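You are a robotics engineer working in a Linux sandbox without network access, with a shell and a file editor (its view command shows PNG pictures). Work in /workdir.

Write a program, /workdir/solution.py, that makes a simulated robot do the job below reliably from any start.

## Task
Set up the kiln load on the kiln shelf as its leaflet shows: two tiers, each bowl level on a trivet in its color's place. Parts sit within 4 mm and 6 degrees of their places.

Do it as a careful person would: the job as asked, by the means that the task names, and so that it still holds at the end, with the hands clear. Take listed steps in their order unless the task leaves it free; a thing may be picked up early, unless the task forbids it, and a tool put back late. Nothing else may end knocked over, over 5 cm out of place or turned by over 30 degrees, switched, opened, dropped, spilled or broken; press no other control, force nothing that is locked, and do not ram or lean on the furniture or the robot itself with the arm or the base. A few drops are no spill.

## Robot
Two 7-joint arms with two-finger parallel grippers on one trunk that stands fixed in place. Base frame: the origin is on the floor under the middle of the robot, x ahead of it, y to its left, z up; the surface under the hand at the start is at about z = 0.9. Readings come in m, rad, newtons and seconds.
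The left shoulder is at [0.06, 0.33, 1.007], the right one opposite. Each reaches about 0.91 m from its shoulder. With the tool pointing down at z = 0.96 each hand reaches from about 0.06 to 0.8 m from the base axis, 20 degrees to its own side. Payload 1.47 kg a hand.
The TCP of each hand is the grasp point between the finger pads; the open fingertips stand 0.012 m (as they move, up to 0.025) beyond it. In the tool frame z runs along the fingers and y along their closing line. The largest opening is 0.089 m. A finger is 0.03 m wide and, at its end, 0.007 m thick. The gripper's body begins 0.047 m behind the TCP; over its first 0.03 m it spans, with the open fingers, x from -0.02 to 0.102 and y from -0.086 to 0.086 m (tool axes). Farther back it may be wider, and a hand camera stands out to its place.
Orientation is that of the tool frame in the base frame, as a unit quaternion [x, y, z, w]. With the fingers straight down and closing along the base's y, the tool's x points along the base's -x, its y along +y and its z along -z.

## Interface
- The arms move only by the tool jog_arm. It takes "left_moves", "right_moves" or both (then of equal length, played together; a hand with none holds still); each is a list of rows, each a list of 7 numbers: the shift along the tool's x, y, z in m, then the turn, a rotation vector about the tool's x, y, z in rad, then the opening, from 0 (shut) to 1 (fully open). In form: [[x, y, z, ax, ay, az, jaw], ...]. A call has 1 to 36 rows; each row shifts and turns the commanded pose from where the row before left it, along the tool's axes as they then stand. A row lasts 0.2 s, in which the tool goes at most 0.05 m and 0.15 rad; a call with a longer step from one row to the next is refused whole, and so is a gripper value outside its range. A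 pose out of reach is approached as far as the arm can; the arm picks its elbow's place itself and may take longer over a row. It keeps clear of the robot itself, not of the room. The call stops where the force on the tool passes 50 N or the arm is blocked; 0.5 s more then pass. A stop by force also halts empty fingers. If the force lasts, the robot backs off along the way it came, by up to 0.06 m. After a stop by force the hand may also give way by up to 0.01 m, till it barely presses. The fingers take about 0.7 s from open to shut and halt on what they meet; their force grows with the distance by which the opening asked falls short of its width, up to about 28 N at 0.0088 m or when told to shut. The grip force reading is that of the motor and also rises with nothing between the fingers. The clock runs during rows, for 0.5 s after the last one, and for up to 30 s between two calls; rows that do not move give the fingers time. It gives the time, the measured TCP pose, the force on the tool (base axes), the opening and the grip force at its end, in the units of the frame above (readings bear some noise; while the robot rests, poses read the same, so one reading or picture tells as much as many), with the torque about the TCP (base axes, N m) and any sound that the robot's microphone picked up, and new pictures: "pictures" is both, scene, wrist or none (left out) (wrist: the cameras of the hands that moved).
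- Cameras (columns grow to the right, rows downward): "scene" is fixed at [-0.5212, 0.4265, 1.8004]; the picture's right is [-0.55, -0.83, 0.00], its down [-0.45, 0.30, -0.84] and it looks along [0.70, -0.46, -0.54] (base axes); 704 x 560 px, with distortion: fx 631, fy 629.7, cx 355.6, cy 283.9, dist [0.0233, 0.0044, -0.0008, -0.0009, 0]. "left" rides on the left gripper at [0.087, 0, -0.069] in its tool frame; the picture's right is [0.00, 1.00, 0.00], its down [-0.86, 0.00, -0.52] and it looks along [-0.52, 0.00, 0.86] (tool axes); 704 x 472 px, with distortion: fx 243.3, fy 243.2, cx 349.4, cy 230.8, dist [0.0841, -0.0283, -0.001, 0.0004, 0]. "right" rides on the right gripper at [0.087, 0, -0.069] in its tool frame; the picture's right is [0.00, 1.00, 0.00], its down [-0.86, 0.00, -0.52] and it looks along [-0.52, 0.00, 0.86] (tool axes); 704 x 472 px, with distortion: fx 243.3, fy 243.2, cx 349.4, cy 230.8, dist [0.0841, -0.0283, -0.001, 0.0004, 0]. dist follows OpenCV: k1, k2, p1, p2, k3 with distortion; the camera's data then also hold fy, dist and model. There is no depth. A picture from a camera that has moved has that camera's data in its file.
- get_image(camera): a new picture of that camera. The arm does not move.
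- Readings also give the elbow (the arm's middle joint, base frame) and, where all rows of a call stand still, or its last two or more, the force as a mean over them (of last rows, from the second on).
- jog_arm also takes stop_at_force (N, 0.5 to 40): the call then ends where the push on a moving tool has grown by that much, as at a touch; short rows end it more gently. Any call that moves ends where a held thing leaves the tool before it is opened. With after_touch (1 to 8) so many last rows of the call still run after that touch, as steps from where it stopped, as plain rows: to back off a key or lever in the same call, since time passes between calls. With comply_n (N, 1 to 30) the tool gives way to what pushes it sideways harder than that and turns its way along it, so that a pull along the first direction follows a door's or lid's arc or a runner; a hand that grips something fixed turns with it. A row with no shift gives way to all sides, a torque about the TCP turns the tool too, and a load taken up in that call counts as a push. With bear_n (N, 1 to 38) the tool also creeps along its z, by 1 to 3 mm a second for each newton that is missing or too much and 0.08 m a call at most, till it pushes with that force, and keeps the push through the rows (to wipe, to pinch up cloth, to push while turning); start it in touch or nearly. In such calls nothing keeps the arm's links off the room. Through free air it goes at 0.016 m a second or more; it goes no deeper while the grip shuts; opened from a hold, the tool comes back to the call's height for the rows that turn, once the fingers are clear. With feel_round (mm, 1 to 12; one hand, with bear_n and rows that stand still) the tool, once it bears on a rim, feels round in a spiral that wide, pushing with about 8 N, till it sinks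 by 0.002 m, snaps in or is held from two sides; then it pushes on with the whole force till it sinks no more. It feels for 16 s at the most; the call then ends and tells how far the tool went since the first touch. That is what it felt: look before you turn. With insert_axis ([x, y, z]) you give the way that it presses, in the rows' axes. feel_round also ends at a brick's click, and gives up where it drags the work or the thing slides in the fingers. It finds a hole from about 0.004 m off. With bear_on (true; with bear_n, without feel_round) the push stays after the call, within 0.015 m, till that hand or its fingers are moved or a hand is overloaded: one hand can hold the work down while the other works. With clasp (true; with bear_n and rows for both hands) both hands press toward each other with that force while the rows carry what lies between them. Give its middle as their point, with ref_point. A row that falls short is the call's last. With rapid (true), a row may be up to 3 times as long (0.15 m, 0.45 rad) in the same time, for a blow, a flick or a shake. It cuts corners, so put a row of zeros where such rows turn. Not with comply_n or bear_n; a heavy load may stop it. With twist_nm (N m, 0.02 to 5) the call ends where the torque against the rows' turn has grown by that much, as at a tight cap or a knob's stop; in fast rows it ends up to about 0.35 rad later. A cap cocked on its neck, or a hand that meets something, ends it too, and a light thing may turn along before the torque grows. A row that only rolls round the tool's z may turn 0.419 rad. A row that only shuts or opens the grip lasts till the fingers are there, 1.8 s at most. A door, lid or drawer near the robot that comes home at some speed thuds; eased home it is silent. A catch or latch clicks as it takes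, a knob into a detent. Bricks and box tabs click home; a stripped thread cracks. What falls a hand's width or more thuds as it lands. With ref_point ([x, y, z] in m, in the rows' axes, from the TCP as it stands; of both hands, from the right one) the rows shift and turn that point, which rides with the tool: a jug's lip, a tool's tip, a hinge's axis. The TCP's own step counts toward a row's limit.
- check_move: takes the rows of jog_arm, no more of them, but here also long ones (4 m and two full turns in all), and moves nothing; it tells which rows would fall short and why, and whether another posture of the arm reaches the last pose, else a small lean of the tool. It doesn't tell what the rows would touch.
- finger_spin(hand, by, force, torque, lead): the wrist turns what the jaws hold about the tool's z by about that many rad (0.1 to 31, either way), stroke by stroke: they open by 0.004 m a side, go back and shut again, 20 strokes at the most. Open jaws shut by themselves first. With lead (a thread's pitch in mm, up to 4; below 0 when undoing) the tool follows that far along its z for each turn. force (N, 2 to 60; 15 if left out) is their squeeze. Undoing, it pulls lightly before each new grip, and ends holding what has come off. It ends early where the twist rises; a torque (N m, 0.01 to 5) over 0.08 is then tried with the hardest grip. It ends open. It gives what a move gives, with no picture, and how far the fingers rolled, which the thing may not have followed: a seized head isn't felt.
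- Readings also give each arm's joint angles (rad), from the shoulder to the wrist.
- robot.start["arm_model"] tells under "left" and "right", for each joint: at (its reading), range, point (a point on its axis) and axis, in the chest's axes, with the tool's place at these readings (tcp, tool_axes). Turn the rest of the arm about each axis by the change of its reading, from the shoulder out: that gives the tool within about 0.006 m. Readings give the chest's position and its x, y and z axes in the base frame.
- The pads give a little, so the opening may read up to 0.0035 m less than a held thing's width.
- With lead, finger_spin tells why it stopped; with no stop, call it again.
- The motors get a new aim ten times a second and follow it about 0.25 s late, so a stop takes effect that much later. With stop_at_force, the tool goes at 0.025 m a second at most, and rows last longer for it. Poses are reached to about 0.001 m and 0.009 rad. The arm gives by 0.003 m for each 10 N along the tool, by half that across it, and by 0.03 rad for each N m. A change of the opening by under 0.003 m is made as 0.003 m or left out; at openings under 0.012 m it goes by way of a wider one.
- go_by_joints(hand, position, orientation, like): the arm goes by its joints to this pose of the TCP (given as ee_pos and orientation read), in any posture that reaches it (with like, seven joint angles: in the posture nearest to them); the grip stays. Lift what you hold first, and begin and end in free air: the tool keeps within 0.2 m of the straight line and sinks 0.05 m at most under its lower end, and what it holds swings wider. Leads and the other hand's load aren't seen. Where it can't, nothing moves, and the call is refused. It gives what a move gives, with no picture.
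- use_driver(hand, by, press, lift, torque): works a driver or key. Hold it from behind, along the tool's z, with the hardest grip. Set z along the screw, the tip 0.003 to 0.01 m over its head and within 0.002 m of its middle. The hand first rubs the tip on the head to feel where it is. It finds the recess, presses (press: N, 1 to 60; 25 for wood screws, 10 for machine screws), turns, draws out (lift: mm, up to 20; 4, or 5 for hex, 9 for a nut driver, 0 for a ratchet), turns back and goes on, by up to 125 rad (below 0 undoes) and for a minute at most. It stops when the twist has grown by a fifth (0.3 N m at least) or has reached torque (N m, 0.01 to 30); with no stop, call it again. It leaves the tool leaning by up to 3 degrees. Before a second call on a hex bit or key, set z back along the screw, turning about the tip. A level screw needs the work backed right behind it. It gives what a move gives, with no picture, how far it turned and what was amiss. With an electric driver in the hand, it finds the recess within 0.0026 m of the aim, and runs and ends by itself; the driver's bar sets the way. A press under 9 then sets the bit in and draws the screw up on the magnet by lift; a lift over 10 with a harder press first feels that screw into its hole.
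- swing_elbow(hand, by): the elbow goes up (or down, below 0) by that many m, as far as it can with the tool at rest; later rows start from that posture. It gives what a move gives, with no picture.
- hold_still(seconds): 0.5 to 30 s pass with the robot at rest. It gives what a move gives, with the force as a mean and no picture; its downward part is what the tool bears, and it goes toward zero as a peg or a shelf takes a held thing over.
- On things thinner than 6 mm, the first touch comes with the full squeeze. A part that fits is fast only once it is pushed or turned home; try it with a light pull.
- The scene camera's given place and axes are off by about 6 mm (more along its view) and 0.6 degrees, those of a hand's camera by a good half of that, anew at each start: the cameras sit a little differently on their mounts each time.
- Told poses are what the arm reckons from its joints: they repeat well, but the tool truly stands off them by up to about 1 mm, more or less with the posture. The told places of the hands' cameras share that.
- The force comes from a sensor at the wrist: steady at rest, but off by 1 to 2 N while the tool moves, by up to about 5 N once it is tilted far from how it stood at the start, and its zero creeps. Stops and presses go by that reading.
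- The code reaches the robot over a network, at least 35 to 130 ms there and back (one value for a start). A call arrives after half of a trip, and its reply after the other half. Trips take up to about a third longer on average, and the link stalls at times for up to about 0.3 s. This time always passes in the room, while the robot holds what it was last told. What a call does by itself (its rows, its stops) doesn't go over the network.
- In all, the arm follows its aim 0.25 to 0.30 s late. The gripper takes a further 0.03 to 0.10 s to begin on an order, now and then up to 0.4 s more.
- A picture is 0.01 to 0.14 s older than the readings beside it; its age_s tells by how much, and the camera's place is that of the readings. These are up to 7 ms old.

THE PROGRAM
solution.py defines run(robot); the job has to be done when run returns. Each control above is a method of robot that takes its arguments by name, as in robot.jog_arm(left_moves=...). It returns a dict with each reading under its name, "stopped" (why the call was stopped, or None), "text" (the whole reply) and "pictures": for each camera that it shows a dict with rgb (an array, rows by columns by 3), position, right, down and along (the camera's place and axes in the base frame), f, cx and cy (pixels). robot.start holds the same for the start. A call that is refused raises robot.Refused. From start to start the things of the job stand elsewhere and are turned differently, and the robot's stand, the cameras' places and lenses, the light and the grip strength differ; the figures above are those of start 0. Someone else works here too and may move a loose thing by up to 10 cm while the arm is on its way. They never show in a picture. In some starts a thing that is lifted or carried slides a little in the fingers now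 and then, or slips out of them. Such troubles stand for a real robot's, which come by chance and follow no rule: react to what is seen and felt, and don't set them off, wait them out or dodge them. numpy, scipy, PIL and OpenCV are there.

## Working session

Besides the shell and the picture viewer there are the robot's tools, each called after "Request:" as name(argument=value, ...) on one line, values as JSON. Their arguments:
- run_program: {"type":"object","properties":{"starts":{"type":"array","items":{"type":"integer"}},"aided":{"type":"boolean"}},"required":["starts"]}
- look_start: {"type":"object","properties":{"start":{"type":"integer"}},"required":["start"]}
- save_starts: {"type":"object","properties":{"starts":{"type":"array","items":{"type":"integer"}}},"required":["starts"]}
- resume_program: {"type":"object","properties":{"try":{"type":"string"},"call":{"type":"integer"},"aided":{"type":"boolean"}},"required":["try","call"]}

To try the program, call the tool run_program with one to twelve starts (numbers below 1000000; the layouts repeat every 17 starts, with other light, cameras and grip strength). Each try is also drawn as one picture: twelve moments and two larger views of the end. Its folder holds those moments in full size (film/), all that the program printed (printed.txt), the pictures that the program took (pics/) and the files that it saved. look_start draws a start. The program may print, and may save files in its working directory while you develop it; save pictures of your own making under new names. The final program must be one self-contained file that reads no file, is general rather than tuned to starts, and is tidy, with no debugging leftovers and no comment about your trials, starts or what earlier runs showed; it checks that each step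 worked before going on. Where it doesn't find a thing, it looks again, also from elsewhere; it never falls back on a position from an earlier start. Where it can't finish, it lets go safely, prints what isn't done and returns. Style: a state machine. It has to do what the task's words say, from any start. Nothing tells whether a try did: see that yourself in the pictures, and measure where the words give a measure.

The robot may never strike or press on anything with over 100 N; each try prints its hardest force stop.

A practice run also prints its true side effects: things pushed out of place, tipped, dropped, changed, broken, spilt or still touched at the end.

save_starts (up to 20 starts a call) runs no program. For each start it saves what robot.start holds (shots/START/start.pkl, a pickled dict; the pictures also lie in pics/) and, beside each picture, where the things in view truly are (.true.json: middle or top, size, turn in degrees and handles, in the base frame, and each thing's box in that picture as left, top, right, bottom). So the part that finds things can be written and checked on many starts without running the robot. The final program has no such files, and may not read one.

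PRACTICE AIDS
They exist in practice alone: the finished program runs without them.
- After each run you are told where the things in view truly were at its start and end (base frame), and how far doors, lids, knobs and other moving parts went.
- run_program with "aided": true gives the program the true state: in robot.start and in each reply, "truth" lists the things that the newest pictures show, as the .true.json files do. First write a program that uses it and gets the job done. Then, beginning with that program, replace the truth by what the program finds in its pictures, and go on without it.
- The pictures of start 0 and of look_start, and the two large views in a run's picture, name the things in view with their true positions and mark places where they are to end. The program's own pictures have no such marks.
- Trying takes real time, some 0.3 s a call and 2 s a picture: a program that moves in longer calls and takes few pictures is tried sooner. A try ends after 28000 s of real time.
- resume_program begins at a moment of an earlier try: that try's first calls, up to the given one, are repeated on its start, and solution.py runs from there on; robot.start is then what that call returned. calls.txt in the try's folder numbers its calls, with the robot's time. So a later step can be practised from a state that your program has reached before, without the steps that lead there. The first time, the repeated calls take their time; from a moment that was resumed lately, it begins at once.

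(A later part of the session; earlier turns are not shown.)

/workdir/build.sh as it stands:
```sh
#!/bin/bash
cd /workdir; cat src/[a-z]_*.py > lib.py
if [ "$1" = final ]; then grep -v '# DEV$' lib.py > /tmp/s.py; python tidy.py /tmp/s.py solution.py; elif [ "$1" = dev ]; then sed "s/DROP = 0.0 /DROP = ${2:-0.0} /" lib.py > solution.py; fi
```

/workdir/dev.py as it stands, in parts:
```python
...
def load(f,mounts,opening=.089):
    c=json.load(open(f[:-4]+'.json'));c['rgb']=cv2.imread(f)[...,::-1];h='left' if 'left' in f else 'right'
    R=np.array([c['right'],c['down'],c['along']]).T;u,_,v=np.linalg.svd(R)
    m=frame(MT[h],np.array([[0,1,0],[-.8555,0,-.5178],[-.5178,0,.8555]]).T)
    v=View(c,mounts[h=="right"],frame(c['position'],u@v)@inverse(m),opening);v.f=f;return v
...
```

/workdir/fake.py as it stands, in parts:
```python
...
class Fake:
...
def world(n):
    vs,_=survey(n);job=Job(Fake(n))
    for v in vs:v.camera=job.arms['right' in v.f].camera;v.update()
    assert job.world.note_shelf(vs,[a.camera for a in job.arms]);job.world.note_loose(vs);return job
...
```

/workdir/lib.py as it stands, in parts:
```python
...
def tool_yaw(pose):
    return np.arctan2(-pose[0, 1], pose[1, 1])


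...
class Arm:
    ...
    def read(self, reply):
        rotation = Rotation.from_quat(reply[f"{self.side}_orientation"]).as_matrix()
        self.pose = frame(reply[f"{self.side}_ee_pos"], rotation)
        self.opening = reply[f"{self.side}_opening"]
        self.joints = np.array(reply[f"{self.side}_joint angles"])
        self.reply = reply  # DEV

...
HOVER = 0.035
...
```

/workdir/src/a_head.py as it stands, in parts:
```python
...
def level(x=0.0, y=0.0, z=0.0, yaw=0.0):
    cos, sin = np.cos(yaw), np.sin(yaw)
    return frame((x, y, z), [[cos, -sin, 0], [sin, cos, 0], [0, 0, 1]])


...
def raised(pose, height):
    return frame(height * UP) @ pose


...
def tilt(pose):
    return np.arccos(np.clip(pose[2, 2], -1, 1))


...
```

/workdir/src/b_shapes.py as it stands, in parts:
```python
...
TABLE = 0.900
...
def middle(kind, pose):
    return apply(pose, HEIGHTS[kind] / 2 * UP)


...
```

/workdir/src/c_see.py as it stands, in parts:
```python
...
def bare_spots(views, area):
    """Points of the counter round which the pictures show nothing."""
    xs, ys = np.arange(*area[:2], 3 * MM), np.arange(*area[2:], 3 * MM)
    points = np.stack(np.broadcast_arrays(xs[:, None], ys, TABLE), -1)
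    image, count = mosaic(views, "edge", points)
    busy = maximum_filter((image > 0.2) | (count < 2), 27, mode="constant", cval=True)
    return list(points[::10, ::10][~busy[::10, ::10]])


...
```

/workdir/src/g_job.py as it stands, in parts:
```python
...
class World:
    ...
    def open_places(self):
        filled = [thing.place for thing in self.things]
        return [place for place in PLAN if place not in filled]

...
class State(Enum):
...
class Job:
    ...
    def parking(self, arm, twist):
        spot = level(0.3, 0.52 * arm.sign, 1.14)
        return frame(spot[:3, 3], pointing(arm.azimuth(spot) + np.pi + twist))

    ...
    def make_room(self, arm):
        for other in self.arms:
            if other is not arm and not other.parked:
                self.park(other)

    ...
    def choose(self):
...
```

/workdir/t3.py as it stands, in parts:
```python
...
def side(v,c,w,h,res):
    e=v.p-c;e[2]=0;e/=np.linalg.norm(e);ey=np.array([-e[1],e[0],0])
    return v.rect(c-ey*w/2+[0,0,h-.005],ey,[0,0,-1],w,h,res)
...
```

```bash
cd /workdir && sed -n 1,330p src/g_job.py
```

```text
# ------------------------------------------------------------------------------------------------
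# What is known about the counter
# ------------------------------------------------------------------------------------------------

COUNTER = (0.2, 0.86, -0.82, 0.52)
SURE_RATING = 0.72
SHIFT_ALLOWED, TURN_ALLOWED = 2.5 * MM, 0.06


class World:
    """The things where they were last seen, and the spots of the counter that take a part."""

    def __init__(self):
        self.things, self.spots = [], []

    def all_of(self, kind):
        return [thing for thing in self.things if thing.kind == kind]

    def the(self, kind):
        return self.all_of(kind)[0]

    def parts(self):
        return [thing for thing in self.things if thing.kind in COUNTS]

    def seen(self, but=None):
        return [thing for thing in self.things if thing is not but and not thing.lost]

    def open_places(self):
        filled = [thing.place for thing in self.things]
        return [place for place in PLAN if place not in filled]

    def goal_of(self, place):
        return self.the(place.base).pose @ place.pose

    def shift(self, base, pose):
        """Note a new pose of a thing; what is placed on it goes along."""
        change = pose @ inverse(base.pose)
        base.pose = pose
        for thing in self.things:
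            if thing.place and thing.place.base == base.kind:
                self.shift(thing, change @ thing.pose)
        return change

    def fills(self, part, place):
        """Whether a part stands level in a place."""
        off = inverse(self.goal_of(place)) @ part.pose
        turned = abs(wrap(heading(off), PERIODS[part.kind])) if part.kind in PERIODS else 0
        return (part.upright and np.hypot(*off[:2, 3]) < SHIFT_ALLOWED and abs(off[2, 3]) < 3 * MM
                and turned < TURN_ALLOWED)

    def over(self, thing):
        """The decks and bowls that lie over a thing."""
        reach = {"deck": 1.3 * DECK_HALF, "bowl": 12 * MM * (thing.kind == "trivet")}
        return [part for part in self.seen(but=thing) if part.kind in reach
                and part.middle[2] > thing.middle[2] + 4 * MM
                and np.linalg.norm((part.middle - thing.middle)[:2]) < reach[part.kind]]

    def vacate(self, part):
        """Note that a part has to move, and with it all that is placed on it or over it."""
        part.place = None
        for other in self.parts():
            if other.place and (other.place.base == part.kind or other in self.over(part)):
                self.vacate(other)

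    def floor_at(self, point, but):
        flat = Obstacles(thing for thing in self.seen(but) if thing.kind not in RESTS)
        return TABLE + flat.lift(np.array([[*point[:2], TABLE]]), 0)

    def is_free(self, kind, pose):
        """Whether a thing could stand on the counter at a pose without being inside another."""
        return Obstacles(self.seen()).clearance(apply(pose, 0.4 * body(kind))) > 0

    def could_be(self, thing, pose, views):
        """Whether a pose that the pictures suggest for a lost thing is possible."""
        centre, points = middle(thing.kind, pose), apply(pose, body(thing.kind))
        twins = [other for other in self.seen(but=thing) if other.kind == thing.kind]
        floor, low = self.floor_at(centre, but=thing), points[:, 2].min()
        at_rest = min(abs(tilt(pose) - abs(lean)) for lean in RESTS.get(thing.kind, [0])) < LEANING
        borne = (at_rest and low < floor + 3 * MM) or Obstacles(self.seen(but=thing)).clearance(points) < 3 * MM
        showing = views_of(thing.kind, pose, views)
        return (borne and centre[2] > floor + 3 * MM and low > TABLE - 3 * MM and len(showing) > 1
                and all(np.linalg.norm(twin.middle - centre) > 17 * MM for twin in twins)
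                and (thing.kind != "bowl" or colour_of(pose, showing) == thing.colour))

    def note_shelf(self, views, cameras):
        """Find the shelf, and learn from it how the cameras sit."""
        guesses = candidates(PATTERNS["shelf"], views, COUNTER, TABLE, 1)
        showing = views_of("shelf", guesses[0], views, most=len(views)) if guesses else []
        if not showing:
            return False
        _, pose = refine("shelf", calibrate(guesses[0], showing, cameras), showing)
        pose = calibrate(pose, showing, cameras)
        if rate("shelf", [pose], showing)[0] < LEAST_RATING["shelf"]:
            return False
        counter = np.array(list(product(np.arange(0.36, 0.8, 0.02), np.arange(-0.7, 0.4, 0.02), [TABLE])))
        for camera in cameras:
            camera.grey = np.median(np.vstack([tints(view, counter[view.covers(counter)]) for view in views
                                               if view.camera is camera and view.covers(counter).any()]), 0)
        for view in views:
            view.update()
        self.things.append(Thing("shelf", pose))
        return True

    def note_loose(self, views):
        """Add the things on the counter that are not known yet, and the spots between them."""
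        if not self.all_of("leaflet") and (pose := find_leaflet(views)) is not None:
            self.things.append(Thing("leaflet", pose))
        for kind, count in {"jar": 1, **COUNTS}.items():
            if len(self.all_of(kind)) == count:
                continue
            for rating, pose in find(kind, views, COUNTER, TABLE, 2 * count + 2):
                colour = colour_of(pose, views_of(kind, pose, views)) if kind == "bowl" else None
                if kind == "bowl" and colour in [thing.colour for thing in self.things]:
                    continue
                if len(self.all_of(kind)) < count and self.is_free(kind, pose):
                    self.things.append(Thing(kind, pose, colour))
                    self.spots += [pose[:3, 3]] * (kind in COUNTS)
        if self.spots:
            low, high = np.min(self.spots, 0) - 0.04, np.max(self.spots, 0) + 0.04
            self.spots += bare_spots(views, (low[0], high[0], low[1], high[1]))

    def review(self, views, spot):
        """Measure the things round a spot anew, and note those that are gone."""
        for thing in sorted(self.seen(), key=lambda thing: thing.pose[2, 3]):
            if thing.kind in ("jar", "leaflet") or self.over(thing):
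                continue
            showing = views_of(thing.kind, thing.pose, views)
            if len(showing) > 2 and np.linalg.norm((thing.middle - spot)[:2]) < 0.14:
                rating, pose = measure(thing.kind, thing.pose, showing)
                thing.lost = rating < 0.85 * LEAST_RATING[thing.kind]
                print('   review', thing.kind, thing.colour or '', '%.2f' % rating, fmt(inverse(thing.pose) @ pose), 'off ' + fmt(inverse(self.goal_of(thing.place)) @ pose) if thing.place else '', 'LOST' * int(thing.lost), file=LOG)  # DEV
                if not thing.lost:
                    self.shift(thing, pose)

    def sightings(self, thing, views, area):
        """Rounds of ratings and poses for a lost thing: first at rest on a floor, then leaning."""
        kind = thing.kind
        floors = [TABLE] + [base.pose[2, 3] + HEIGHTS[base.kind] for base in self.seen(but=thing)
                            if base.kind in ("shelf", "deck") and kind in RESTS]
        own = [self.goal_of(thing.place)[2, 3]] if thing.place else []
        found = [each for floor in floors + own for each in find(kind, views, area, floor, 8)]
        if kind not in RESTS:
            yield found
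            return

        def hints(height, most):
            for floor in floors:
                guesses = [guess for guess in candidates(FALLEN_PATTERNS[kind], views, area, floor + height, 40)
                           if self.floor_at(guess[:3, 3], but=thing) < floor + 4 * MM + height
                           and (floor == TABLE or self.floor_at(guess[:3, 3], but=thing) > floor - 4 * MM)
                           and len(views_of(kind, guess, views)) > 1
                           and all(other.kind != kind or np.linalg.norm(other.middle - guess[:3, 3] - 0.01 * UP) > 0.015
                                   for other in self.seen(but=thing))]
                yield from ((guess[:3, 3], views_of(kind, guess, views, most=4)) for guess in guesses[:most])

        yield found + [find_resting(kind, point, point[2], showing) for point, showing in hints(0, 6)]
        near = Obstacles(self.seen(but=thing))
        for height in (5 * MM, 18 * MM):
            yield [find_leaning(kind, point + 11 * MM * UP, showing) for point, showing in hints(height, 4)
                   if near.clearance(point[None]) < 0.028]

    def relocate(self, thing, views, area):
        """Seek a lost thing in the pictures."""
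        best, penalty = (LEAST_RATING[thing.kind], None), 0.0
        for found in self.sightings(thing, views, area):
            for rating, pose in found:
                print('     hyp', thing.kind, '%.2f' % rating, np.round(middle(thing.kind, pose), 3), 'tilt %.0f' % np.degrees(tilt(pose)), self.could_be(thing, pose, views), file=LOG) if rating > .5 else 0  # DEV
                if rating - penalty > best[0] and self.could_be(thing, pose, views):
                    best = rating - penalty, pose
            if best[0] > SURE_RATING:
                break
            penalty = 0.04
        if best[1] is not None:
            _, pose = measure(thing.kind, best[1], views_of(thing.kind, best[1], views))
            if thing.kind == "post" and pose[2, 2] < 0:
                pose = pose @ frame(POST_HEIGHT * UP, attitude(0, np.pi))
            print('   found', thing.kind, thing.colour or '', '%.2f' % best[0], np.round(middle(thing.kind, pose), 3), 'tilt %.0f' % np.degrees(tilt(pose)), 'from', np.round(thing.middle, 3), file=LOG)  # DEV
            thing.lost = False
            self.shift(thing, pose)

    def free_spots(self, part):
        """The best spots to set a part down, as pairs of cost and point."""
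        shape = body("deck") if part.kind == "deck" else np.vstack([circle(r, 0, 12, ANY)[:, :3] for r in (0.01, 0.03)])
        others, shelf = Obstacles(self.seen(but=part)), self.the("shelf").middle
        costs = [(2 * shortfall(others.clearance(spot + shape), 8 * MM, 0.03) + 3 * np.linalg.norm(spot - part.middle)
                  + 4 * np.linalg.norm(spot - shelf), spot) for spot in self.spots]
        best = []
        for cost, spot in sorted(costs, key=lambda each: each[0]):
            if cost < np.inf and len(best) < 8 and all(np.linalg.norm(spot - other) > 0.05 for _, other in best):
                best.append((cost, spot))
        return best


# ------------------------------------------------------------------------------------------------
# The job
# ------------------------------------------------------------------------------------------------

SURVEY_HEIGHT = 1.12
LEFTWARD, RIGHTWARD = np.pi / 2, -np.pi / 2
# Stops of each hand: x, y, yaw and pitch.
SURVEY_STOPS = {
    "left": [(0.40, 0.37, LEFTWARD, 0), (0.40, 0.17, LEFTWARD, 0), (0.40, -0.03, LEFTWARD, 0),
             (0.46, 0.05, 3.0, -0.35), (0.53, 0.0, RIGHTWARD, 0), (0.55, 0.18, RIGHTWARD, 0),
             (0.55, 0.37, RIGHTWARD, 0)],
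    "right": [(0.54, -0.62, LEFTWARD, 0), (0.58, -0.47, LEFTWARD, 0), (0.59, -0.32, LEFTWARD, 0),
              (0.57, -0.17, LEFTWARD, 0), (0.43, -0.08, 3.3, -0.3), (0.46, -0.05, 0, 0.3),
              (0.38, -0.03, RIGHTWARD, 0), (0.46, -0.20, RIGHTWARD, 0), (0.52, -0.37, RIGHTWARD, 0),
              (0.52, -0.54, RIGHTWARD, 0)]}
SURVEY_OFFSETS = ((0, 0, 0), (-0.06, 0.06, 0), (-0.03, -0.04, -0.03))
IN_HAND = np.array([2 * MM, 0.7 * MM, 2 * MM, 0.01, 0.05, 0.01])
MOST_TRIES = 16


class State(Enum):
    SURVEY = auto()      # find every thing
    CHOOSE = auto()      # plan the next transfer
    APPROACH = auto()    # stop over the part and look
    GRASP = auto()
    CARRY = auto()       # stop over the goal and look
    SET_DOWN = auto()
    CHECK = auto()       # look at the part from above
    INSPECT = auto()     # look at a spot from all sides
    SEARCH = auto()      # look all over the counter for what is lost
    RECOVER = auto()     # get the hand clear after a move that was stopped
    FINISH = auto()
    END = auto()


class Job:
    def __init__(self, robot):
        self.robot = robot
        self.arms = [Arm(robot, "left"), Arm(robot, "right")]
        self.world = World()
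        self.tries = dict.fromkeys(PLAN, 0)
        self.task = None        # the transfer under way
        self.held = None        # the part's pose in the tool frame, while it is held
        self.pictured = None    # the same, as a free fit saw it at the grasp
        self.spot = None        # where to inspect
        self.inspected = False  # whether the load was inspected since a part was last set down
        self.troubles = self.searches = 0

    def run(self):
        state = State.SURVEY
        while state is not State.END:
            try:
                state = getattr(self, state.name.lower())()
            except (Stopped, self.robot.Refused) as trouble:
                print(f"{state.name.lower()} was stopped: {str(trouble)[:60]}")  # DEV
                self.note(f"STOP {state.name.lower()}: {str(trouble)[:150]}")  # DEV
                self.troubles += 1
                given_up = State.END if state is State.FINISH else State.FINISH
                state = given_up if state is State.FINISH or self.troubles > 3 * MOST_TRIES else State.RECOVER

    def note(self, *what):  # DEV
        print('%5.0f' % max(arm.reply['t'] for arm in self.arms), *what, file=LOG)  # DEV

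    def true(self, arm, kind, pose):  # DEV
        ts = [t for t in arm.reply.get('truth') or [] if t['name'].split()[-1] == kind]  # DEV
        if not ts: return ''  # DEV
        t = min(ts, key=lambda t: np.linalg.norm(np.array(t['centre']) - middle(kind, pose)))  # DEV
        y = np.radians(t['yaw'] + 90); p = np.array(t['centre'])  # DEV
        if np.linalg.norm(p - middle(kind, pose)) > .03 or tilt(pose) > .3: return 'T' + str([t['centre'], t['tilt']])  # DEV
        if kind == 'trivet': p[:2] -= .0063 * np.array([np.cos(y), np.sin(y)])  # DEV
        p[2] = t['foot_top_z'][0]; return 'T<%.1f %.1f %.1f|%.1f t%d>' % (*(MM ** -1 * pose[:3, :3].T @ (p - pose[:3, 3])), np.degrees(wrap(y - heading(pose), PERIODS.get(kind, TURN))), t['tilt'])  # DEV

    # -- moving and looking ----------------------------------------------------------------------

    def way(self, arm, start, end, opening, part=None, held=None):
        """A route for the hand, and for the part that it holds. An empty hand stays above all parts."""
        points = hand_points(opening)
        if part is None:
            return route(arm, start, end, points, Obstacles(self.world.things), POST_HEIGHT)
        points = np.vstack([points, apply(held, body(part.kind))])
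        return route(arm, start, end, points, Obstacles(self.world.seen(but=part)), LOW_CLUTTER)

    def go(self, arm, end, opening=None):
        carrying = self.held is not None and self.task.arm is arm
        width = round(max(arm.opening, opening or 0), 3)
        poses = self.way(arm, arm.aim, end, width, *((self.task.part, self.held) if carrying else ()))
        if poses is None:
            raise Stopped("there is no clear way")
        if carrying and self.task.place and self.tries[self.task.place] == 1 and RNG.random() < DROP * (self.task.part.kind != 'deck'):  # DEV
            rows = arm.rows_to(poses, .03); k = RNG.integers(4, max(5, len(rows) - 1)); rows = rows[:k + 2]  # DEV
            for r in rows[k:]: r[6] = min(1, APPROACH[self.task.part.kind] / FULL_OPENING + .2)  # DEV
            arm.jog(rows, arm.aim); arm.aim = arm.pose; raise Stopped('forced drop')  # DEV
        arm.move(poses, opening, pace=0.03 if carrying else 0.045)

    def parking(self, arm, twist):
        spot = level(0.3, 0.52 * arm.sign, 1.14)
        return frame(spot[:3, 3], pointing(arm.azimuth(spot) + np.pi + twist))

    def park(self, arm):
        pose = self.parking(arm, np.clip(arm.twist(arm.aim), -1.5, 1.5))
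        self.go(arm, pose)
        if np.abs(arm.joints[[2, 4]]).max() > 0.25:
            arm.unwind(pose)
        arm.parked = True

    def make_room(self, arm):
        for other in self.arms:
            if other is not arm and not other.parked:
                self.park(other)

    def travel(self, arm, end, opening=None):
        """Go clear of everything to a pose; the other arm makes room first."""
        self.make_room(arm)
        self.go(arm, end, opening)

    def pictures_from(self, arm, poses):
        """Pictures from those of the poses that the hand can get to."""
        views = []
        for pose in poses:
            self.make_room(arm)
            way = self.way(arm, arm.aim, pose, FULL_OPENING)
            if way and arm.can_follow(way):
                arm.move(way, FULL_OPENING)
                views.append(arm.look())
        return views

    def tour(self, offset):
        """Pictures of the whole counter from both hands."""
        return [view for arm in self.arms for view in self.pictures_from(
            arm, [frame(np.add((x, y, SURVEY_HEIGHT), offset), pointing(yaw, pitch))
                  for x, y, yaw, pitch in SURVEY_STOPS[arm.side]])]

    def circuit(self, arm, spot):
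        """Poses from which the hand's camera sees a spot from four sides, and what they cost."""
        obstacles, poses, total = Obstacles(self.world.things), [], 0.5 * arm.parked
```

```bash
cd /workdir && sed -n 331,620p src/g_job.py
```

```text
        inward = unit(np.r_[arm.shoulder[:2] - spot[:2], 0])
        for twist in np.array([2.35, 0.8, -0.8, -2.35]) * np.copysign(1, arm.twist(arm.aim)):
            rotation = pointing(arm.azimuth(frame(spot)) + np.pi + twist)
            position = np.r_[spot[:2], max(1.05, spot[2] + 0.12)] + 0.025 * rotation[:, 0]
            options = [(step / 0.04 + pose_cost(arm, pose, hand_points(FULL_OPENING), obstacles), pose)
                       for step in np.arange(7) * 0.04 for pose in [frame(position + step * inward, rotation)]]
            cost, pose = min(options, key=lambda option: option[0])
            poses += [pose] * int(cost < np.inf)
            total += min(cost, 10)
        return total, poses

    def follow_base(self, place, view):
        """Measure the shelf or deck anew; gives how that moves it, or None where it is not there."""
        base = self.world.the(place.base)
        pose = fit(base.kind, base.pose, [view], (MM, MM, 1e-6, 1e-6, 1e-6, 0.005), reaches=(4, 3, 2, 1.5))
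        rating = rate(base.kind, [pose], [view])[0]
        self.note('  base', base.kind, '%.2f' % rating, fmt(inverse(base.pose) @ pose), self.true(self.task.arm, base.kind, pose))  # DEV
        return self.world.shift(base, pose) if rating > 0.6 * LEAST_RATING[base.kind] else None

    # -- planning --------------------------------------------------------------------------------

    def first_workable(self, options):
        """The cheapest of the transfers that has clear routes and that the robot can reach."""
        for task in sorted(options, key=lambda option: option.cost)[:60]:
            arm, opening = task.arm, APPROACH[task.part.kind]
            pick, put = task.source @ task.grip, task.goal @ task.grip
            there = self.way(arm, arm.aim, raised(pick, HOVER), opening)
            back = there and self.way(arm, pick, raised(put, HOVER), opening, task.part, inverse(task.grip))
            if not back:
                continue
            self.make_room(arm)
            if arm.can_follow(there + [pick] + back + [put]):
                return task
            if not arm.parked:
                self.park(arm)
                return self.first_workable(options)
        return None

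    def to_place(self, parts, place):
        goals = [(0, like_poses(place.kind, self.world.goal_of(place), seated=True))]
        return self.first_workable([task for part in parts
                                    for task in transfers(self.arms, self.world.things, part, goals, place)])

    def to_counter(self, part):
        """A transfer to a free spot that leaves a part as nearly upright as one grasp can."""
        yaws = [heading(part.pose)] if part.kind == "deck" else ALL_ROUND
        spots = self.world.free_spots(part)
        for lean in RIGHTING[part.kind]:
            goals = [(cost, [resting(part.kind, attitude(yaw, lean), *spot[:2], TABLE) for yaw in yaws])
                     for cost, spot in spots]
            if task := self.first_workable(list(transfers(self.arms, self.world.things, part, goals, None))):
                return task
        return None

    def plans(self, place, fitting):
        """Transfers that lead to filling a place, the most direct first; None for one that is not possible."""
        strays = [part for part in self.world.parts() if part.stray]
        wanted = [max(strays, key=lambda part: part.middle[2])] if strays else fitting
        if len(strays) < 2:
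            yield self.to_place([part for part in wanted if part in fitting and part.upright], place)
        yield from map(self.to_counter, wanted)
        gaps = {part: Obstacles([part]).clearance(apply(wanted[0].pose, body(wanted[0].kind)))
                for part in self.world.parts() if part is not wanted[0] and not self.world.over(part)}
        yield from (self.to_counter(part) for part in sorted(gaps, key=gaps.get)
                    if gaps[part] < 0.03 and part.kind != "deck")

    # -- states ----------------------------------------------------------------------------------

    def survey(self):
        world, views = self.world, []
        for arm in reversed(self.arms):
            arm.unwind(self.parking(arm, arm.sign * -1.5))
            arm.parked = True
        for offset in SURVEY_OFFSETS:
            views += self.tour(offset)
            if world.things or world.note_shelf(views, [arm.camera for arm in self.arms]):
                world.note_loose(views)
            self.note(len(views), 'views', len(world.spots), 'spots', len(world.things), 'things', [np.round(arm.camera.mount * 1000, 1).tolist() for arm in self.arms])  # DEV
            if len(world.things) == len(PLAN) + 3:
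                break
        return State.CHOOSE if world.things else State.FINISH

    def choose(self):
        world, self.task = self.world, None
        place = next(iter(world.open_places()), None)
        if (place is None or place.kind == "deck") and not self.inspected:
            self.spot, self.inspected = world.the("shelf" if place else "deck").middle, True
            return State.INSPECT
        if place is None or self.tries[place] == MOST_TRIES:
            return State.FINISH
        self.tries[place] += 1
        fitting = [part for part in world.all_of(place.kind) if part.place is None and part.colour == place.colour]
        if not fitting:
            return State.SEARCH
        self.task = next(filter(None, self.plans(place, fitting)), None)
        if self.task is None:
            print(f"There is no way to bring the {place.name} to its place.")
            return State.FINISH
        t = self.task; pitch = lambda T: np.arcsin((T[:3, 2] @ [np.cos(tool_yaw(T)), np.sin(tool_yaw(T)), 0]))  # DEV
        self.note(place.name if t.place else 'ASIDE %s %s tilt %.0f>%.0f' % (t.part.kind, np.round(t.goal[:2, 3], 2), np.degrees(tilt(t.source)), np.degrees(tilt(t.goal))), t.arm.side, 'cost %.1f' % t.cost, np.round(t.source[:2, 3], 3), 'pitch %.2f %.2f' % (pitch(t.source @ t.grip), pitch(t.goal @ t.grip)))  # DEV
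        return State.APPROACH

    def doubt(self, thing):
        """A thing is not where it should be: look round there."""
        thing.lost, self.spot = True, thing.middle
        return State.INSPECT

    def approach(self):
        task, part = self.task, self.task.part
        self.travel(task.arm, raised(task.source @ task.grip, HOVER), APPROACH[part.kind])
        view = task.arm.look()
        rating, pose = sight(part.kind, task.source, [view])
        self.note('  hover %.2f' % rating, fmt(inverse(task.source) @ pose), self.true(task.arm, part.kind, pose))  # DEV
        if (rating < 0.8 * LEAST_RATING[part.kind] or apart(pose, task.source) > 5 * MM
                or (part.colour and colour_of(pose, [view]) not in (part.colour, None))):
            part.misses.append(task.source @ task.grip)
            return self.doubt(part)
        part.pose = task.source = pose
        return State.GRASP

    def grasp(self):
        """Go down by feel, shut the fingers and note how the part lies between them."""
        task, arm, kind = self.task, self.task.arm, self.task.part.kind
        tool = task.source @ task.grip
        self.world.vacate(task.part)
        task.part.misses.append(tool)
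        arm.move([arm.true_to(raised(tool, HOVER - 8 * MM))])
        if arm.feel(arm.true_to(tool), force=6, pace=5 * MM) and arm.pose[2, 3] > tool[2, 3] + 2 * MM:
            raise Stopped("the fingers met something")
        arm.grip(0.0)
        if not band(arm.opening, *WIDTHS[kind]):
            raise Stopped(f"the fingers shut to {arm.opening / MM:.1f} mm")
        task.part.misses.clear()
        view = arm.look()
        pose = fit(kind, task.source, [view], ON_SUPPORT, reaches=(5, 3, 2, 1))
        self.held = inverse(arm.pose) @ pose
        self.pictured = self.in_hand(view)
        self.note('  shut %.1f' % (arm.opening / MM), '%.2f' % rate(kind, [pose], [view])[0], fmt(task.grip @ self.held), 'free', fmt(inverse(self.held) @ self.pictured), self.true(arm, kind, pose))  # DEV
        return State.CARRY

    def in_hand(self, view):
        """The held part's pose in the tool frame, as a picture shows it."""
        return inverse(view.tool) @ fit(self.task.part.kind, view.tool @ self.held, [view], IN_HAND,
                                        view.tool[:3, :3], reaches=(6, 4, 2, 1.5, 1))

    def holding(self):
        return self.held is not None and band(self.task.arm.opening, *WIDTHS[self.task.part.kind])

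    def carry(self):
        """Bring the part over its goal, then measure both the goal and the part in the hand."""
        task, arm, kind = self.task, self.task.arm, self.task.part.kind
        self.travel(arm, raised(task.goal @ inverse(self.held), 0.025))
        view = arm.look()
        if not self.holding():
            raise Stopped(f"the {kind} has slipped out")
        if task.place and kind != "deck":
            change = self.follow_base(task.place, view)
            if change is None:
                self.world.the(task.place.base).lost = True
                raise Stopped(f"the {task.place.base} is not where it was")
            task.goal = change @ task.goal
        pictured = self.in_hand(view)
        slide = inverse(self.pictured) @ pictured
        self.note('  held %.1f' % (arm.opening / MM), '%.2f' % rate(kind, [arm.pose @ pictured], [view])[0], fmt(slide), self.true(arm, kind, arm.pose @ self.held))  # DEV
        if task.place and (kind == "deck" or np.linalg.norm(slide[:3, 3]) > 3 * MM or tilt(slide) > 0.14):
            self.held, self.pictured = self.held @ slide, pictured
        return State.SET_DOWN

    def set_down(self):
        """Lower the part till it touches, and let go. A deck that does not sink home is aimed anew."""
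        task, arm = self.task, self.task.arm
        tool = task.goal @ inverse(self.held)
        for height in (0.02, 0.013, 0.012):
            arm.move([arm.true_to(raised(tool, height))], pace=0.01)
        touched = arm.feel(arm.true_to(raised(tool, -5 * MM)), force=3, pace=0.8 * MM)
        self.note('  touch', touched, fmt(inverse(task.goal) @ arm.pose @ self.held), arm.reply[arm.side + '_wrist_force'])  # DEV
        if not self.holding():
            raise Stopped(f"the {task.part.kind} has slipped out")
        early = arm.pose[2, 3] - tool[2, 3] > 2.5 * MM
        if early and task.place and task.part.kind == "deck" and task.setbacks < 2:
            task.setbacks += 1
            return State.CARRY
        self.let_go()
        if task.place and touched and not early:
            return State.CHECK
        task.part.place, self.spot = task.place, task.part.middle
        return State.INSPECT

    def let_go(self):
        task, arm = self.task, self.task.arm
        task.part.pose, self.held, self.inspected = task.goal, None, False
        arm.grip(RELEASE[task.part.kind])
        arm.move([raised(arm.aim, HOVER)], pace=0.015)

    def check(self):
        task, part = self.task, self.task.part
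        view = task.arm.look()
        if part.kind != "deck" and (change := self.follow_base(task.place, view)) is not None:
            task.goal = change @ task.goal
        rating, part.pose = sight(part.kind, task.goal, [view])
        self.note('  check %.2f' % rating, fmt(inverse(task.goal) @ part.pose), self.true(task.arm, part.kind, part.pose))  # DEV
        part.place, self.spot = task.place, part.middle
        good = rating > LEAST_RATING[part.kind] and self.world.fills(part, task.place)
        return State.CHOOSE if good else State.INSPECT

    def inspect(self):
        world, spot, self.task = self.world, self.spot, None
        (_, poses), arm = min(((self.circuit(arm, spot), arm) for arm in self.arms), key=lambda each: each[0][0])
        views = self.pictures_from(arm, poses)
        self.note('INSPECT', np.round(spot, 3), arm.side, len(views))  # DEV
        for t in world.things:  # DEV
            if t.lost: self.note('  truth', [(x['name'].split()[-1], x['centre'], x['tilt']) for x in arm.reply.get('truth') or [] if x['name'].split()[-1] == t.kind and np.linalg.norm(np.array(x['centre']) - t.middle) < .16])  # DEV
        import pickle; pickle.dump((world.things, spot, [a.camera.__dict__ for a in self.arms], [(v.told, v.tool, v.opening, v.focal, v.centre, v.dist, np.uint8(v.rgb)) for v in views], arm.side), open('insp%03d.pkl' % arm.reply['t'], 'wb')) if any(t.lost for t in world.things) and 0 else 0  # DEV
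        world.review(views, spot)
        for thing in world.things:
            if thing.lost:
                x, y, _ = thing.middle
                world.relocate(thing, views, (x - 0.2, x + 0.2, y - 0.2, y + 0.2))
        if any(thing.lost for thing in world.things):
            return State.SEARCH
        self.searches = 0
        for part in world.parts():
            if part.place and not world.fills(part, part.place):
                self.note('  VACATE', part.place.name)  # DEV
                world.vacate(part)
        return State.CHOOSE

    def search(self):
        world = self.world
        if self.searches == len(SURVEY_OFFSETS):
            print("A thing that the job needs is not to be found.")
            return State.FINISH
        views = self.tour(SURVEY_OFFSETS[self.searches])
        self.searches += 1
        self.note('SEARCH')  # DEV
        lost = [thing for thing in world.things if thing.lost]
        if not lost:
            world.note_loose(views)
            return State.CHOOSE
        world.relocate(lost[0], views, COUNTER)
        self.spot = lost[0].middle
        return State.SEARCH if lost[0].lost else State.INSPECT

    def recover(self):
        """Take a part that is still held back to where it was; else get the hand clear and look round."""
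        task = self.task
        if task is None:
            for arm in self.arms:
                if not arm.parked:
                    arm.move([raised(arm.aim, 0.02)])
                    self.park(arm)
            return State.CHOOSE if self.world.things else State.SURVEY
        arm, part = task.arm, task.part
        self.note('  recover', np.round(arm.pose[:3, 3], 3), arm.opening)  # DEV
        if self.holding():
            task.setbacks += 1
            task.goal, task.place = task.source, None
            return State.CARRY if task.setbacks < 5 else State.FINISH
        if self.held is not None:
            x, y, _ = middle(part.kind, arm.pose @ self.held)
            part.pose = resting(part.kind, level(yaw=heading(part.pose))[:3, :3], x, y, self.world.floor_at((x, y), part))
        self.task = self.held = None
        part.lost, self.spot = True, part.middle
        arm.grip(APPROACH[part.kind])
        arm.move([raised(arm.aim, HOVER)], pace=0.015)
        return State.INSPECT

    def finish(self):
        """Set down what is held, get the hands clear and tell what is left."""
        left = [place.name for place in self.world.open_places()]
        print("Not done: " + ", ".join(left) if left else "The kiln load is set up.")
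        if self.holding():
            arm = self.task.arm
            drop = lowest(self.task.part.kind, arm.pose @ self.held) - TABLE + 5 * MM
            arm.feel(raised(arm.aim, -drop), force=3, pace=2 * MM)
            self.let_go()
        for arm in self.arms:
            if not arm.parked:
                self.park(arm)
        return State.END


def fmt(T):  # DEV
    return '[%.1f %.1f %.1f|%.1f %.1f %.1f]' % (*(T[:3, 3] / MM), *np.degrees(Rotation.from_matrix(T[:3, :3]).as_rotvec()))  # DEV


def run(robot):
    global RNG; RNG = np.random.default_rng(int(np.sum(robot.start['pictures']['left']['rgb'][::7, ::7], dtype=int)) + int(DROP * 1000))  # DEV
    Job(robot).run()
```

```bash
cd /workdir && cat dev.py fake.py t11.py t14.py an.py mont.py; ls runs
```

```text
import json,glob,time,sys,os,pickle
from lib import *
np.set_printoptions(precision=4,suppress=True,linewidth=200)
MT={'left':[.085,-.0008,-.069],'right':[.0867,-.0007,-.0692]}
def load(f,mounts,opening=.089):
    c=json.load(open(f[:-4]+'.json'));c['rgb']=cv2.imread(f)[...,::-1];h='left' if 'left' in f else 'right'
    R=np.array([c['right'],c['down'],c['along']]).T;u,_,v=np.linalg.svd(R)
    m=frame(MT[h],np.array([[0,1,0],[-.8555,0,-.5178],[-.5178,0,.8555]]).T)
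    v=View(c,mounts[h=="right"],frame(c['position'],u@v)@inverse(m),opening);v.f=f;return v
def survey(n):
    d='runs/%s_start%d/pics/'%('008' if n<9 else '009',n);mounts=[Camera(),Camera()]
    return [load(f,mounts) for f in sorted(glob.glob(d+'*t.png')) if '/000' not in f],mounts
def truth(n):
    T={}
    for f in glob.glob('shots/%d/pics/*.true.json'%n):
        for t in json.load(open(f))['things']:T[(t['name'],tuple(t['centre']))]=t
    out=[]
    for t in T.values():
        k=t['name'].split()[-1];y=np.radians(t['yaw']+90);c=np.array(t['centre'])
        if k=='trivet':c[:2]-=.0063*np.array([np.cos(y),np.sin(y)])
        out.append((k,t['name'].split()[0],level(c[0],c[1],.9,y)))
    return out
def draw(v,items,scale=1):
    im=cv2.resize(np.uint8(v.rgb[...,::-1]),None,fx=scale,fy=scale,interpolation=cv2.INTER_CUBIC)
    for k,T in items:
        e=outline_in(v,k,T);p=v.project(apply(T,e[:,:3]))
        if len(p):
          for q,s in zip(p,v.sees(p)):
            if abs(q).max()<3000:cv2.circle(im,tuple(np.int32(((q+.5)*scale-.5)*16)),10,(0,255,0) if s else (0,0,255),-1,16,4)
    return im
def tile(ims,cols,f='v.png'):
    h=max(i.shape[0] for i in ims);w=max(i.shape[1] for i in ims)
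    ims=[cv2.copyMakeBorder(i,0,h-i.shape[0],0,w-i.shape[1],0) for i in ims]
    while len(ims)%cols:ims.append(ims[0]*0)
    cv2.imwrite(f,np.vstack([np.hstack(ims[i:i+cols]) for i in range(0,len(ims),cols)]))
def calsurvey(n):
    sh,m=pickle.load(open('cal.pkl','rb'))[n];vs,mounts=survey(n)
    for a,b in zip(mounts,m):a.mount=b.copy()
    for v in vs:v.update()
    return vs,sh
def runviews(run,nums,opening=.089):
    import re
    f=[x for x in ('runs/%s/log.txt'%run,'runs/%s/printed.txt'%run) if os.path.exists(x)][0]
    l=[x for x in open(f) if ' things ' in x][-1];m=eval(l.split('things')[1]);cams=[Camera(),Camera()]
    for c,v in zip(cams,m):c.mount=np.array(v)/1000
    return [load(glob.glob('runs/%s/pics/%03d_*t.png'%(run,n))[0],cams,opening) for n in nums]
from dev import *
class Fake:
    class Refused(Exception):pass
    def __init__(s,n):s.start=pickle.load(open('shots/%d/start.pkl'%n,'rb'))
    def check_move(s,**k):return {'text':'ok'}
def world(n):
    vs,_=survey(n);job=Job(Fake(n))
    for v in vs:v.camera=job.arms['right' in v.f].camera;v.update()
    assert job.world.note_shelf(vs,[a.camera for a in job.arms]);job.world.note_loose(vs);return job
if __name__=='__main__':
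  W={};ims=[]
  for n in range(17):
    t=time.time();job=world(n);w=W[n]=job.world;print(n,len(w.things),len(w.spots),'%.1f'%(time.time()-t),end='; ')
  pickle.dump(W,open('worlds.pkl','wb'))
from fake import *
from collections import Counter
W=pickle.load(open('worlds.pkl','rb'))
for n in map(int,sys.argv[1:]) if sys.argv[1:] else range(17):
    job=Job(Fake(n));job.things=W[n];t0=time.time();job.note=lambda *a:None
    if len(job.things)<22:print(n,Counter(t.kind for t in job.things))
    for a in job.arms:a.aim=job.parking(a,0);a.parked=True
    job.spots=[t.pose for t in job.things if t.kind in COUNTS]
    out=[]
    while job.open_places():
        pl=job.open_places()[0]
        s=job.choose()
        if s is not State.APPROACH:
            out.append('FAIL '+pl.name)
            c=[p for p in job.all_of(pl.kind) if p.place is None and p.colour==pl.colour]
            if not c:break
            c[0].pose=job.goal_of(pl);c[0].place=pl;continue
        t=job.task;t.part.pose=t.goal;t.part.place=t.place
        pit=np.arcsin((t.grip[:3, 2] @ [np.cos(tool_yaw(t.grip)), np.sin(tool_yaw(t.grip)), 0]))
        out.append('%s%s%.1f%s%s'%(pl.kind[0],t.arm.side[0].upper(),t.cost,'(%.2f)'%pit if abs(pit)>.01 else '','r' if pl.kind=='trivet' and abs(tool_yaw(t.grip))>1 else ''))
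        for a in job.arms:
            a.parked=a is not t.arm;a.aim=job.parking(a,0) if a.parked else raised(t.goal@t.grip,HOVER)
    print(n,' '.join(out),'%.0fs'%(time.time()-t0))
from dev import *
ims=[]
for n in (0,3,7,13):
    vs,sh=calsurvey(n);xs,ys=np.arange(.2,.86,.003),np.arange(-.82,.52,.003)
    P=np.stack(np.broadcast_arrays(xs[:,None],ys,TABLE),-1);im,c=mosaic(vs,'edge',P)
    o=np.dstack([np.uint8(np.clip(im*400,0,255))]*3);o[c<2]=(80,0,0);o[im>.3]=(0,0,255)
    ims.append(cv2.resize(o[::-1,::-1],None,fx=1.5,fy=1.5))
tile(ims,2)
import re,glob,sys,numpy as np,collections
np.set_printoptions(precision=1,suppress=True,linewidth=200)
num=lambda s:np.array([float(x) for x in re.findall(r'-?\d+\.?\d*',s)])
S=collections.defaultdict(list)
for f in sorted(glob.glob('runs/%s_start*/printed.txt'%sys.argv[1])):
    for l in open(f):
        if ' cost ' in l: name=l[5:].split(' cost')[0];k='trivet' if 'trivet' in name else name.split()[-2];pit=l.split('pitch')[1].split()[0];continue
        b=[num(x) for x in re.findall(r'\[([^\]]*)\]',l)];T=re.findall(r'T<([^>]*)>',l);T=num(T[0]) if T else None
        if ' shut ' in l and 'free' in l: fr=b[1];T0=T;S[k,'shutT'].append(T)
        if ' held ' in l and b:
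            d=b[0]-fr;S[k,'held-free'].append(d)
            if T is not None and T0 is not None and abs(T[:3]).max()<30: S[k,'heldT'].append(T-T0)
            if abs(d[:3]).max()>1.8 or abs(d[3:]).max()>4 or (T is not None and abs(T[:3]).max()<12 and (abs((T-T0)[:3]).max()>2 or T[4]>1)):print(f[5:15],name,pit,l.strip(),'|',fr,T0)
        if ' touch ' in l:
            S[k,'touch'].append(b[0])
            if abs(b[0][2])>2.8 or 'False' in l:print(f[5:15],name,l.strip())
        if ' check ' in l:S[k,'check'].append(b[0])
for k,v in sorted(S.items()):
    v=[x for x in v if x is not None and abs(x[:3]).max()<12]
    if v:print(k,len(v),np.median(v,0),np.std(v,0))
import sys,cv2,numpy as np
# mont.py cols scale files...
cols=int(sys.argv[1]);sc=float(sys.argv[2]);ims=[]
for f in sys.argv[3:]:
    im=cv2.imread(f)
    im=cv2.resize(im,None,fx=sc,fy=sc,interpolation=cv2.INTER_CUBIC if sc>1 else cv2.INTER_AREA)
    cv2.putText(im,f.split('/')[-1],(5,18),0,.6,(0,255,255),2);ims.append(im)
h=max(i.shape[0] for i in ims);w=max(i.shape[1] for i in ims)
ims=[cv2.copyMakeBorder(i,0,h-i.shape[0],0,w-i.shape[1],0) for i in ims]
while len(ims)%cols:ims.append(ims[0]*0)
cv2.imwrite('/workdir/v.png',np.vstack([np.hstack(ims[i:i+cols]) for i in range(0,len(ims),cols)]))
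002_start8
003_start8
004_start8
005_start8
006_start8
007_start8
008_start0
008_start1
008_start2
008_start3
008_start4
008_start5
008_start6
008_start7
008_start8
009_start10
009_start11
009_start12
009_start13
009_start14
009_start15
009_start16
009_start9
011_start0
011_start1
011_start8
012_start0
012_start1
012_start2
012_start3
012_start4
012_start5
012_start6
012_start7
```

```bash
cd /workdir && python - <<'E'
import re
s=open('src/c_see.py').read()
s=s.replace('busy = maximum_filter((image > 0.2) | (count < 2), 27, mode="constant", cval=True)','busy = maximum_filter((image > 0.3) | (count < 2), 23, mode="constant", cval=True)')
s=s.replace("list(points[::10, ::10][~busy[::10, ::10]])","list(points[::6, ::6][~busy[::6, ::6]])")
open('src/c_see.py','w').write(s)
s=open('src/g_job.py').read()
s=s.replace("low, high = np.min(self.spots, 0) - 0.04, np.max(self.spots, 0) + 0.04","low, high = np.min(self.spots, 0) - 0.06, np.max(self.spots, 0) + 0.06")
open('src/g_job.py','w').write(s)
E
./build.sh && time python fake.py
cat > t11.py <<'E'
from fake import *
from collections import Counter
W=pickle.load(open('worlds.pkl','rb'))
def mk(n):
    job=Job(Fake(n));job.world=pickle.loads(pickle.dumps(W[n]));job.note=lambda *a:None
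    for a in job.arms:a.aim=job.parking(a,0);a.parked=True
    job.park=lambda a:(setattr(a,'aim',job.parking(a,0)),setattr(a,'parked',True))
    return job
pitch = lambda T: np.arcsin((T[:3, 2] @ [np.cos(tool_yaw(T)), np.sin(tool_yaw(T)), 0]))
def step(job):
    job.inspected=True;s=job.choose()
    if s is not State.APPROACH:return None
    t=job.task;t.part.pose=t.goal;t.part.place=t.place
    if t.part.kind=='bowl' and 1<tilt(t.goal)<2:t.part.pose=level(*t.part.middle[:2],TABLE)
    job.make_room(t.arm);t.arm.parked=False;t.arm.aim=raised(t.goal@t.grip,HOVER)
    return '%s%s%s%.1f(%.2f %.2f)'%('' if t.place else 'ASIDE%.0f>%.0f'%(np.degrees(tilt(t.source)),np.degrees(tilt(t.goal))),t.part.kind[0],t.arm.side[0].upper(),t.cost,pitch(t.source@t.grip),pitch(t.goal@t.grip))
if __name__=='__main__':
  for n in map(int,sys.argv[1:]) if sys.argv[1:] else range(17):
    job=mk(n);t0=time.time();out=[]
    while job.world.open_places():
        r=step(job);out.append(r or 'FAIL '+job.world.open_places()[0].name)
        if not r:break
    print(n,' '.join(out).replace('(0.00 0.00)','').replace('(-0.00 -0.00)',''),'%.0fs'%(time.time()-t0))
E
timeout 500 python t11.py
```

```text
0 22 81 6.5; 1 22 101 6.1; 2 22 71 6.3; 3 22 71 6.2; 4 22 92 6.3; 5 22 61 6.3; 6 22 85 7.1; 7 22 78 6.4; 8 22 63 6.5; 9 22 128 6.4; 10 22 81 6.3; 11 22 88 6.9; 12 22 100 6.4; 13 21 53 6.4; 14 22 56 6.2; 15 21 48 6.2; 16 22 78 6.0; 0 tL0.3 tL0.1(0.00 -0.00) tL0.1 tL0.1(0.00 -0.00) bR1.1 bR1.3 bR0.4 bR0.3(-0.00 0.00) pR0.0(-0.00 0.00) pR0.1 pL0.3(-0.00 0.00) pL0.1 dR0.3 tR0.1(-0.00 0.00) tR0.4(-0.00 0.00) tL0.5(0.00 -0.00) bR0.8 bR0.2 bR0.1 6s
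1 tR0.4 tR0.2(-0.00 0.00) tL0.4(0.00 -0.00) tL0.9 bR1.3(0.00 -0.00) bR1.9(0.30 0.30) bR0.2(-0.00 0.00) bR2.3(0.30 0.30) pR0.1 pR0.0 pR0.0 pR0.2(0.00 -0.00) dR0.1 tL0.8(-0.15 -0.15) tL0.9(-0.15 -0.15) tL1.0(0.30 0.30) bR3.5(0.45 0.45) bR0.2(0.00 -0.00) bR0.3(-0.15 -0.15) 6s
2 tR0.4 tR0.1 tR0.1(0.00 -0.00) tR0.1(0.00 -0.00) bR1.1(0.00 -0.00) bR1.9(0.30 0.30) bR0.3(0.00 -0.00) bR1.3(0.15 0.15) pR0.0 pR0.0 pR0.3(-0.15 -0.15) pR0.5(0.15 0.15) dR0.1(0.00 -0.00) tR0.2 tL0.7 tL1.1(-0.30 -0.30) bR1.5(0.15 0.15) bR0.2(-0.00 0.00) bR0.1(0.00 -0.00) 5s
3 tL0.3(0.00 -0.00) tR0.4 tR0.1(-0.00 0.00) tR0.2(-0.00 0.00) bR1.2(-0.00 0.00) bR1.8(0.30 0.30) bR0.2(-0.00 0.00) bR0.3(-0.00 0.00) pR0.0(-0.00 0.00) pR0.0 pR0.0(-0.00 0.00) pR0.3(-0.15 -0.15) dR0.1(-0.00 0.00) tR0.1 tR0.4(0.00 -0.00) tR1.0(-0.30 -0.30) bR1.2(-0.00 0.00) bR0.2 bR0.1 7s
4 tL0.3 tL0.1 tL0.1 tL0.1 bR1.1(0.00 -0.00) bR1.2 bR0.4(-0.00 0.00) bR0.2 pR0.0 pR0.1 pR0.0(0.00 -0.00) pR0.0(-0.00 0.00) dR0.1 tR0.2(-0.00 0.00) tL3.8(0.45 0.45) tL4.8(0.45 0.45) bR0.8 bR0.2(-0.00 0.00) bR0.1 7s
5 tL0.3 tL0.3(-0.00 0.00) tL0.1 tL0.2 bR1.7(-0.15 -0.15) bR2.0(0.30 0.30) bR0.3 bR0.2(0.00 -0.00) pR0.1(0.00 -0.00) pR0.0 pR0.0(0.00 -0.00) pR0.3(0.15 0.15) dR0.1(0.00 -0.00) tL0.4 tL2.2(0.45 0.45) tL3.6(0.45 0.45) bR1.2(-0.15 -0.15) bR0.2 bR0.4(-0.15 -0.15) 5s
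6 tR0.3(-0.00 0.00) tR0.1 tR0.1 tR0.1 bR0.5 bR0.7 bR0.4 bR0.3(-0.00 0.00) pR0.0(-0.00 0.00) pR0.0(-0.00 0.00) pR0.0(-0.00 0.00) pR0.0 dR0.1 tR0.1 tR0.3 tR3.1(-0.30 -0.30) bR0.1 bR0.1(-0.00 0.00) bR0.1 5s
7 tR0.3 tR0.1 tR0.1(0.00 -0.00) tR0.1(0.00 -0.00) bR1.5 bR2.0(0.30 0.30) bR1.8(0.30 0.30) bR0.6(0.15 0.15) pR0.0(-0.00 0.00) pR0.0 pR0.3(-0.15 -0.15) pR1.1(0.30 0.30) dR0.1 tR0.1 tL0.8(-0.00 0.00) tR2.6(0.45 0.45) bR5.7(-0.30 -0.30) bR0.1(-0.00 0.00) bR1.0(-0.15 -0.15) 4s
8 tR0.3(0.00 -0.00) tR0.1(0.00 -0.00) tR0.2(-0.00 0.00) tR0.3(0.00 -0.00) bR0.6(0.00 -0.00) bR0.8 bR0.4(0.00 -0.00) bR0.3(0.00 -0.00) pR0.0 pR0.1(0.00 -0.00) pR0.0(0.00 -0.00) pR0.3(-0.15 -0.15) dR0.1(0.00 -0.00) tL0.4(0.00 -0.00) tL0.3 tL2.1(0.45 0.45) bR0.5 bR0.2(-0.00 0.00) bR0.1(0.00 -0.00) 5s
9 tL0.3 tL0.3(0.15 0.15) tL0.1 tL0.1 bR1.3(0.00 -0.00) bR1.6(0.00 -0.00) bR0.4 bR0.3(-0.00 0.00) pR0.0(-0.00 0.00) pR0.1(-0.00 0.00) pR0.1 pR0.0(0.00 -0.00) dR0.1 tR0.1(0.00 -0.00) tL0.4 tL1.2(-0.30 -0.30) bR1.3(0.15 0.15) bR0.2 bR0.1 5s
10 tR0.4(0.00 -0.00) tR0.1 tR0.3(-0.15 -0.15) tL0.7(0.15 0.15) bR0.8 bR1.1(-0.15 -0.15) bR1.0(-0.15 -0.15) bR0.4 pR0.0(0.00 -0.00) pR0.1 pL0.6(-0.15 -0.15) pL0.8(-0.15 -0.15) dR0.5(-0.00 0.00) tR0.0(0.00 -0.00) tL1.2(-0.30 -0.30) tL2.1(0.45 0.45) bR0.4 bR5.7(-0.30 -0.30) bR0.1 4s
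11 tL0.3 tR0.5 tR0.2(-0.00 0.00) tR0.2 bR1.5(-0.15 -0.15) bR1.8(0.30 0.30) bR0.3(-0.00 0.00) bR0.3(-0.00 0.00) pR0.0 pR0.0 pR0.0(0.00 -0.00) pR0.0 dR0.1 tR0.2(0.00 -0.00) tL2.1(0.30 0.30) tL2.4(0.45 0.45) bR6.0(-0.30 -0.30) bR0.4(-0.15 -0.15) bR1.0(-0.30 -0.30) 4s
12 tR0.3(-0.00 0.00) tR0.0(-0.00 0.00) tR0.1(-0.00 0.00) tR0.1 bR1.2(0.00 -0.00) bR2.0(0.30 0.30) bR0.3 bR2.8(-0.30 -0.30) pR0.1 pR0.3(-0.00 0.00) pL0.5(-0.15 -0.15) pL1.0(-0.30 -0.30) dR0.4 tR0.2 tR0.3 tL0.6(-0.15 -0.15) bR1.3 bR0.2(0.00 -0.00) bR0.3(-0.15 -0.15) 4s
13 tL0.4(0.00 -0.00) tL0.1 tL0.1(-0.00 0.00) tL0.2 bR0.8 bR0.7(0.00 -0.00) bR0.3 bR0.7(0.15 0.15) pR0.0 pR0.1(0.00 -0.00) pR0.1 pL0.3 dR0.5(-0.00 0.00) tR0.3(0.00 -0.00) tR0.8 FAIL trivet for the white bowl 4s
14 tL0.3 tL0.1(-0.00 0.00) tL0.1 tL0.3 bR1.1 bR1.1(-0.00 0.00) bR0.4 bR0.3(0.00 -0.00) pR0.0 pR0.1(0.00 -0.00) pR0.0 pR0.0 dR0.1 tL1.3(-0.30 -0.30) tL1.9(0.30 0.30) tL4.4(0.45 0.45) bR0.7(-0.00 0.00) bR0.2(-0.00 0.00) bR0.1(0.00 -0.00) 5s
15 tL0.4 tL0.0(0.00 -0.00) tL0.0 tL0.1(0.00 -0.00) bR0.8(0.00 -0.00) bR0.7 bR0.4 bR0.3 pR0.0 pR0.0 pR0.3(-0.15 -0.15) pR0.5(0.15 0.15) dR0.3 tR0.1 tR0.1 FAIL trivet for the white bowl 4s
16 tL0.4(0.00 -0.00) tL0.1(0.00 -0.00) tL0.2(-0.00 0.00) tL0.3 bR1.0(-0.15 -0.15) bR1.8(-0.30 -0.30) bR0.4 bR2.5(-0.30 -0.30) pR0.3(0.15 0.15) pL0.4(0.00 -0.00) pL0.3(-0.15 -0.15) pL0.6(-0.15 -0.15) dR0.4 tR0.2 tL0.6(-0.15 -0.15) tL2.1(0.45 0.45) bR0.4(0.00 -0.00) bR0.1 bR1.1(-0.30 -0.30) 3s
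real	1m48.750s
user	1m51.453s
sys	0m1.684s
```

```bash
cd /workdir && ./build.sh dev && sed -i 's/printed.txt/log.txt/' an.py
```

```text
(no output)
```

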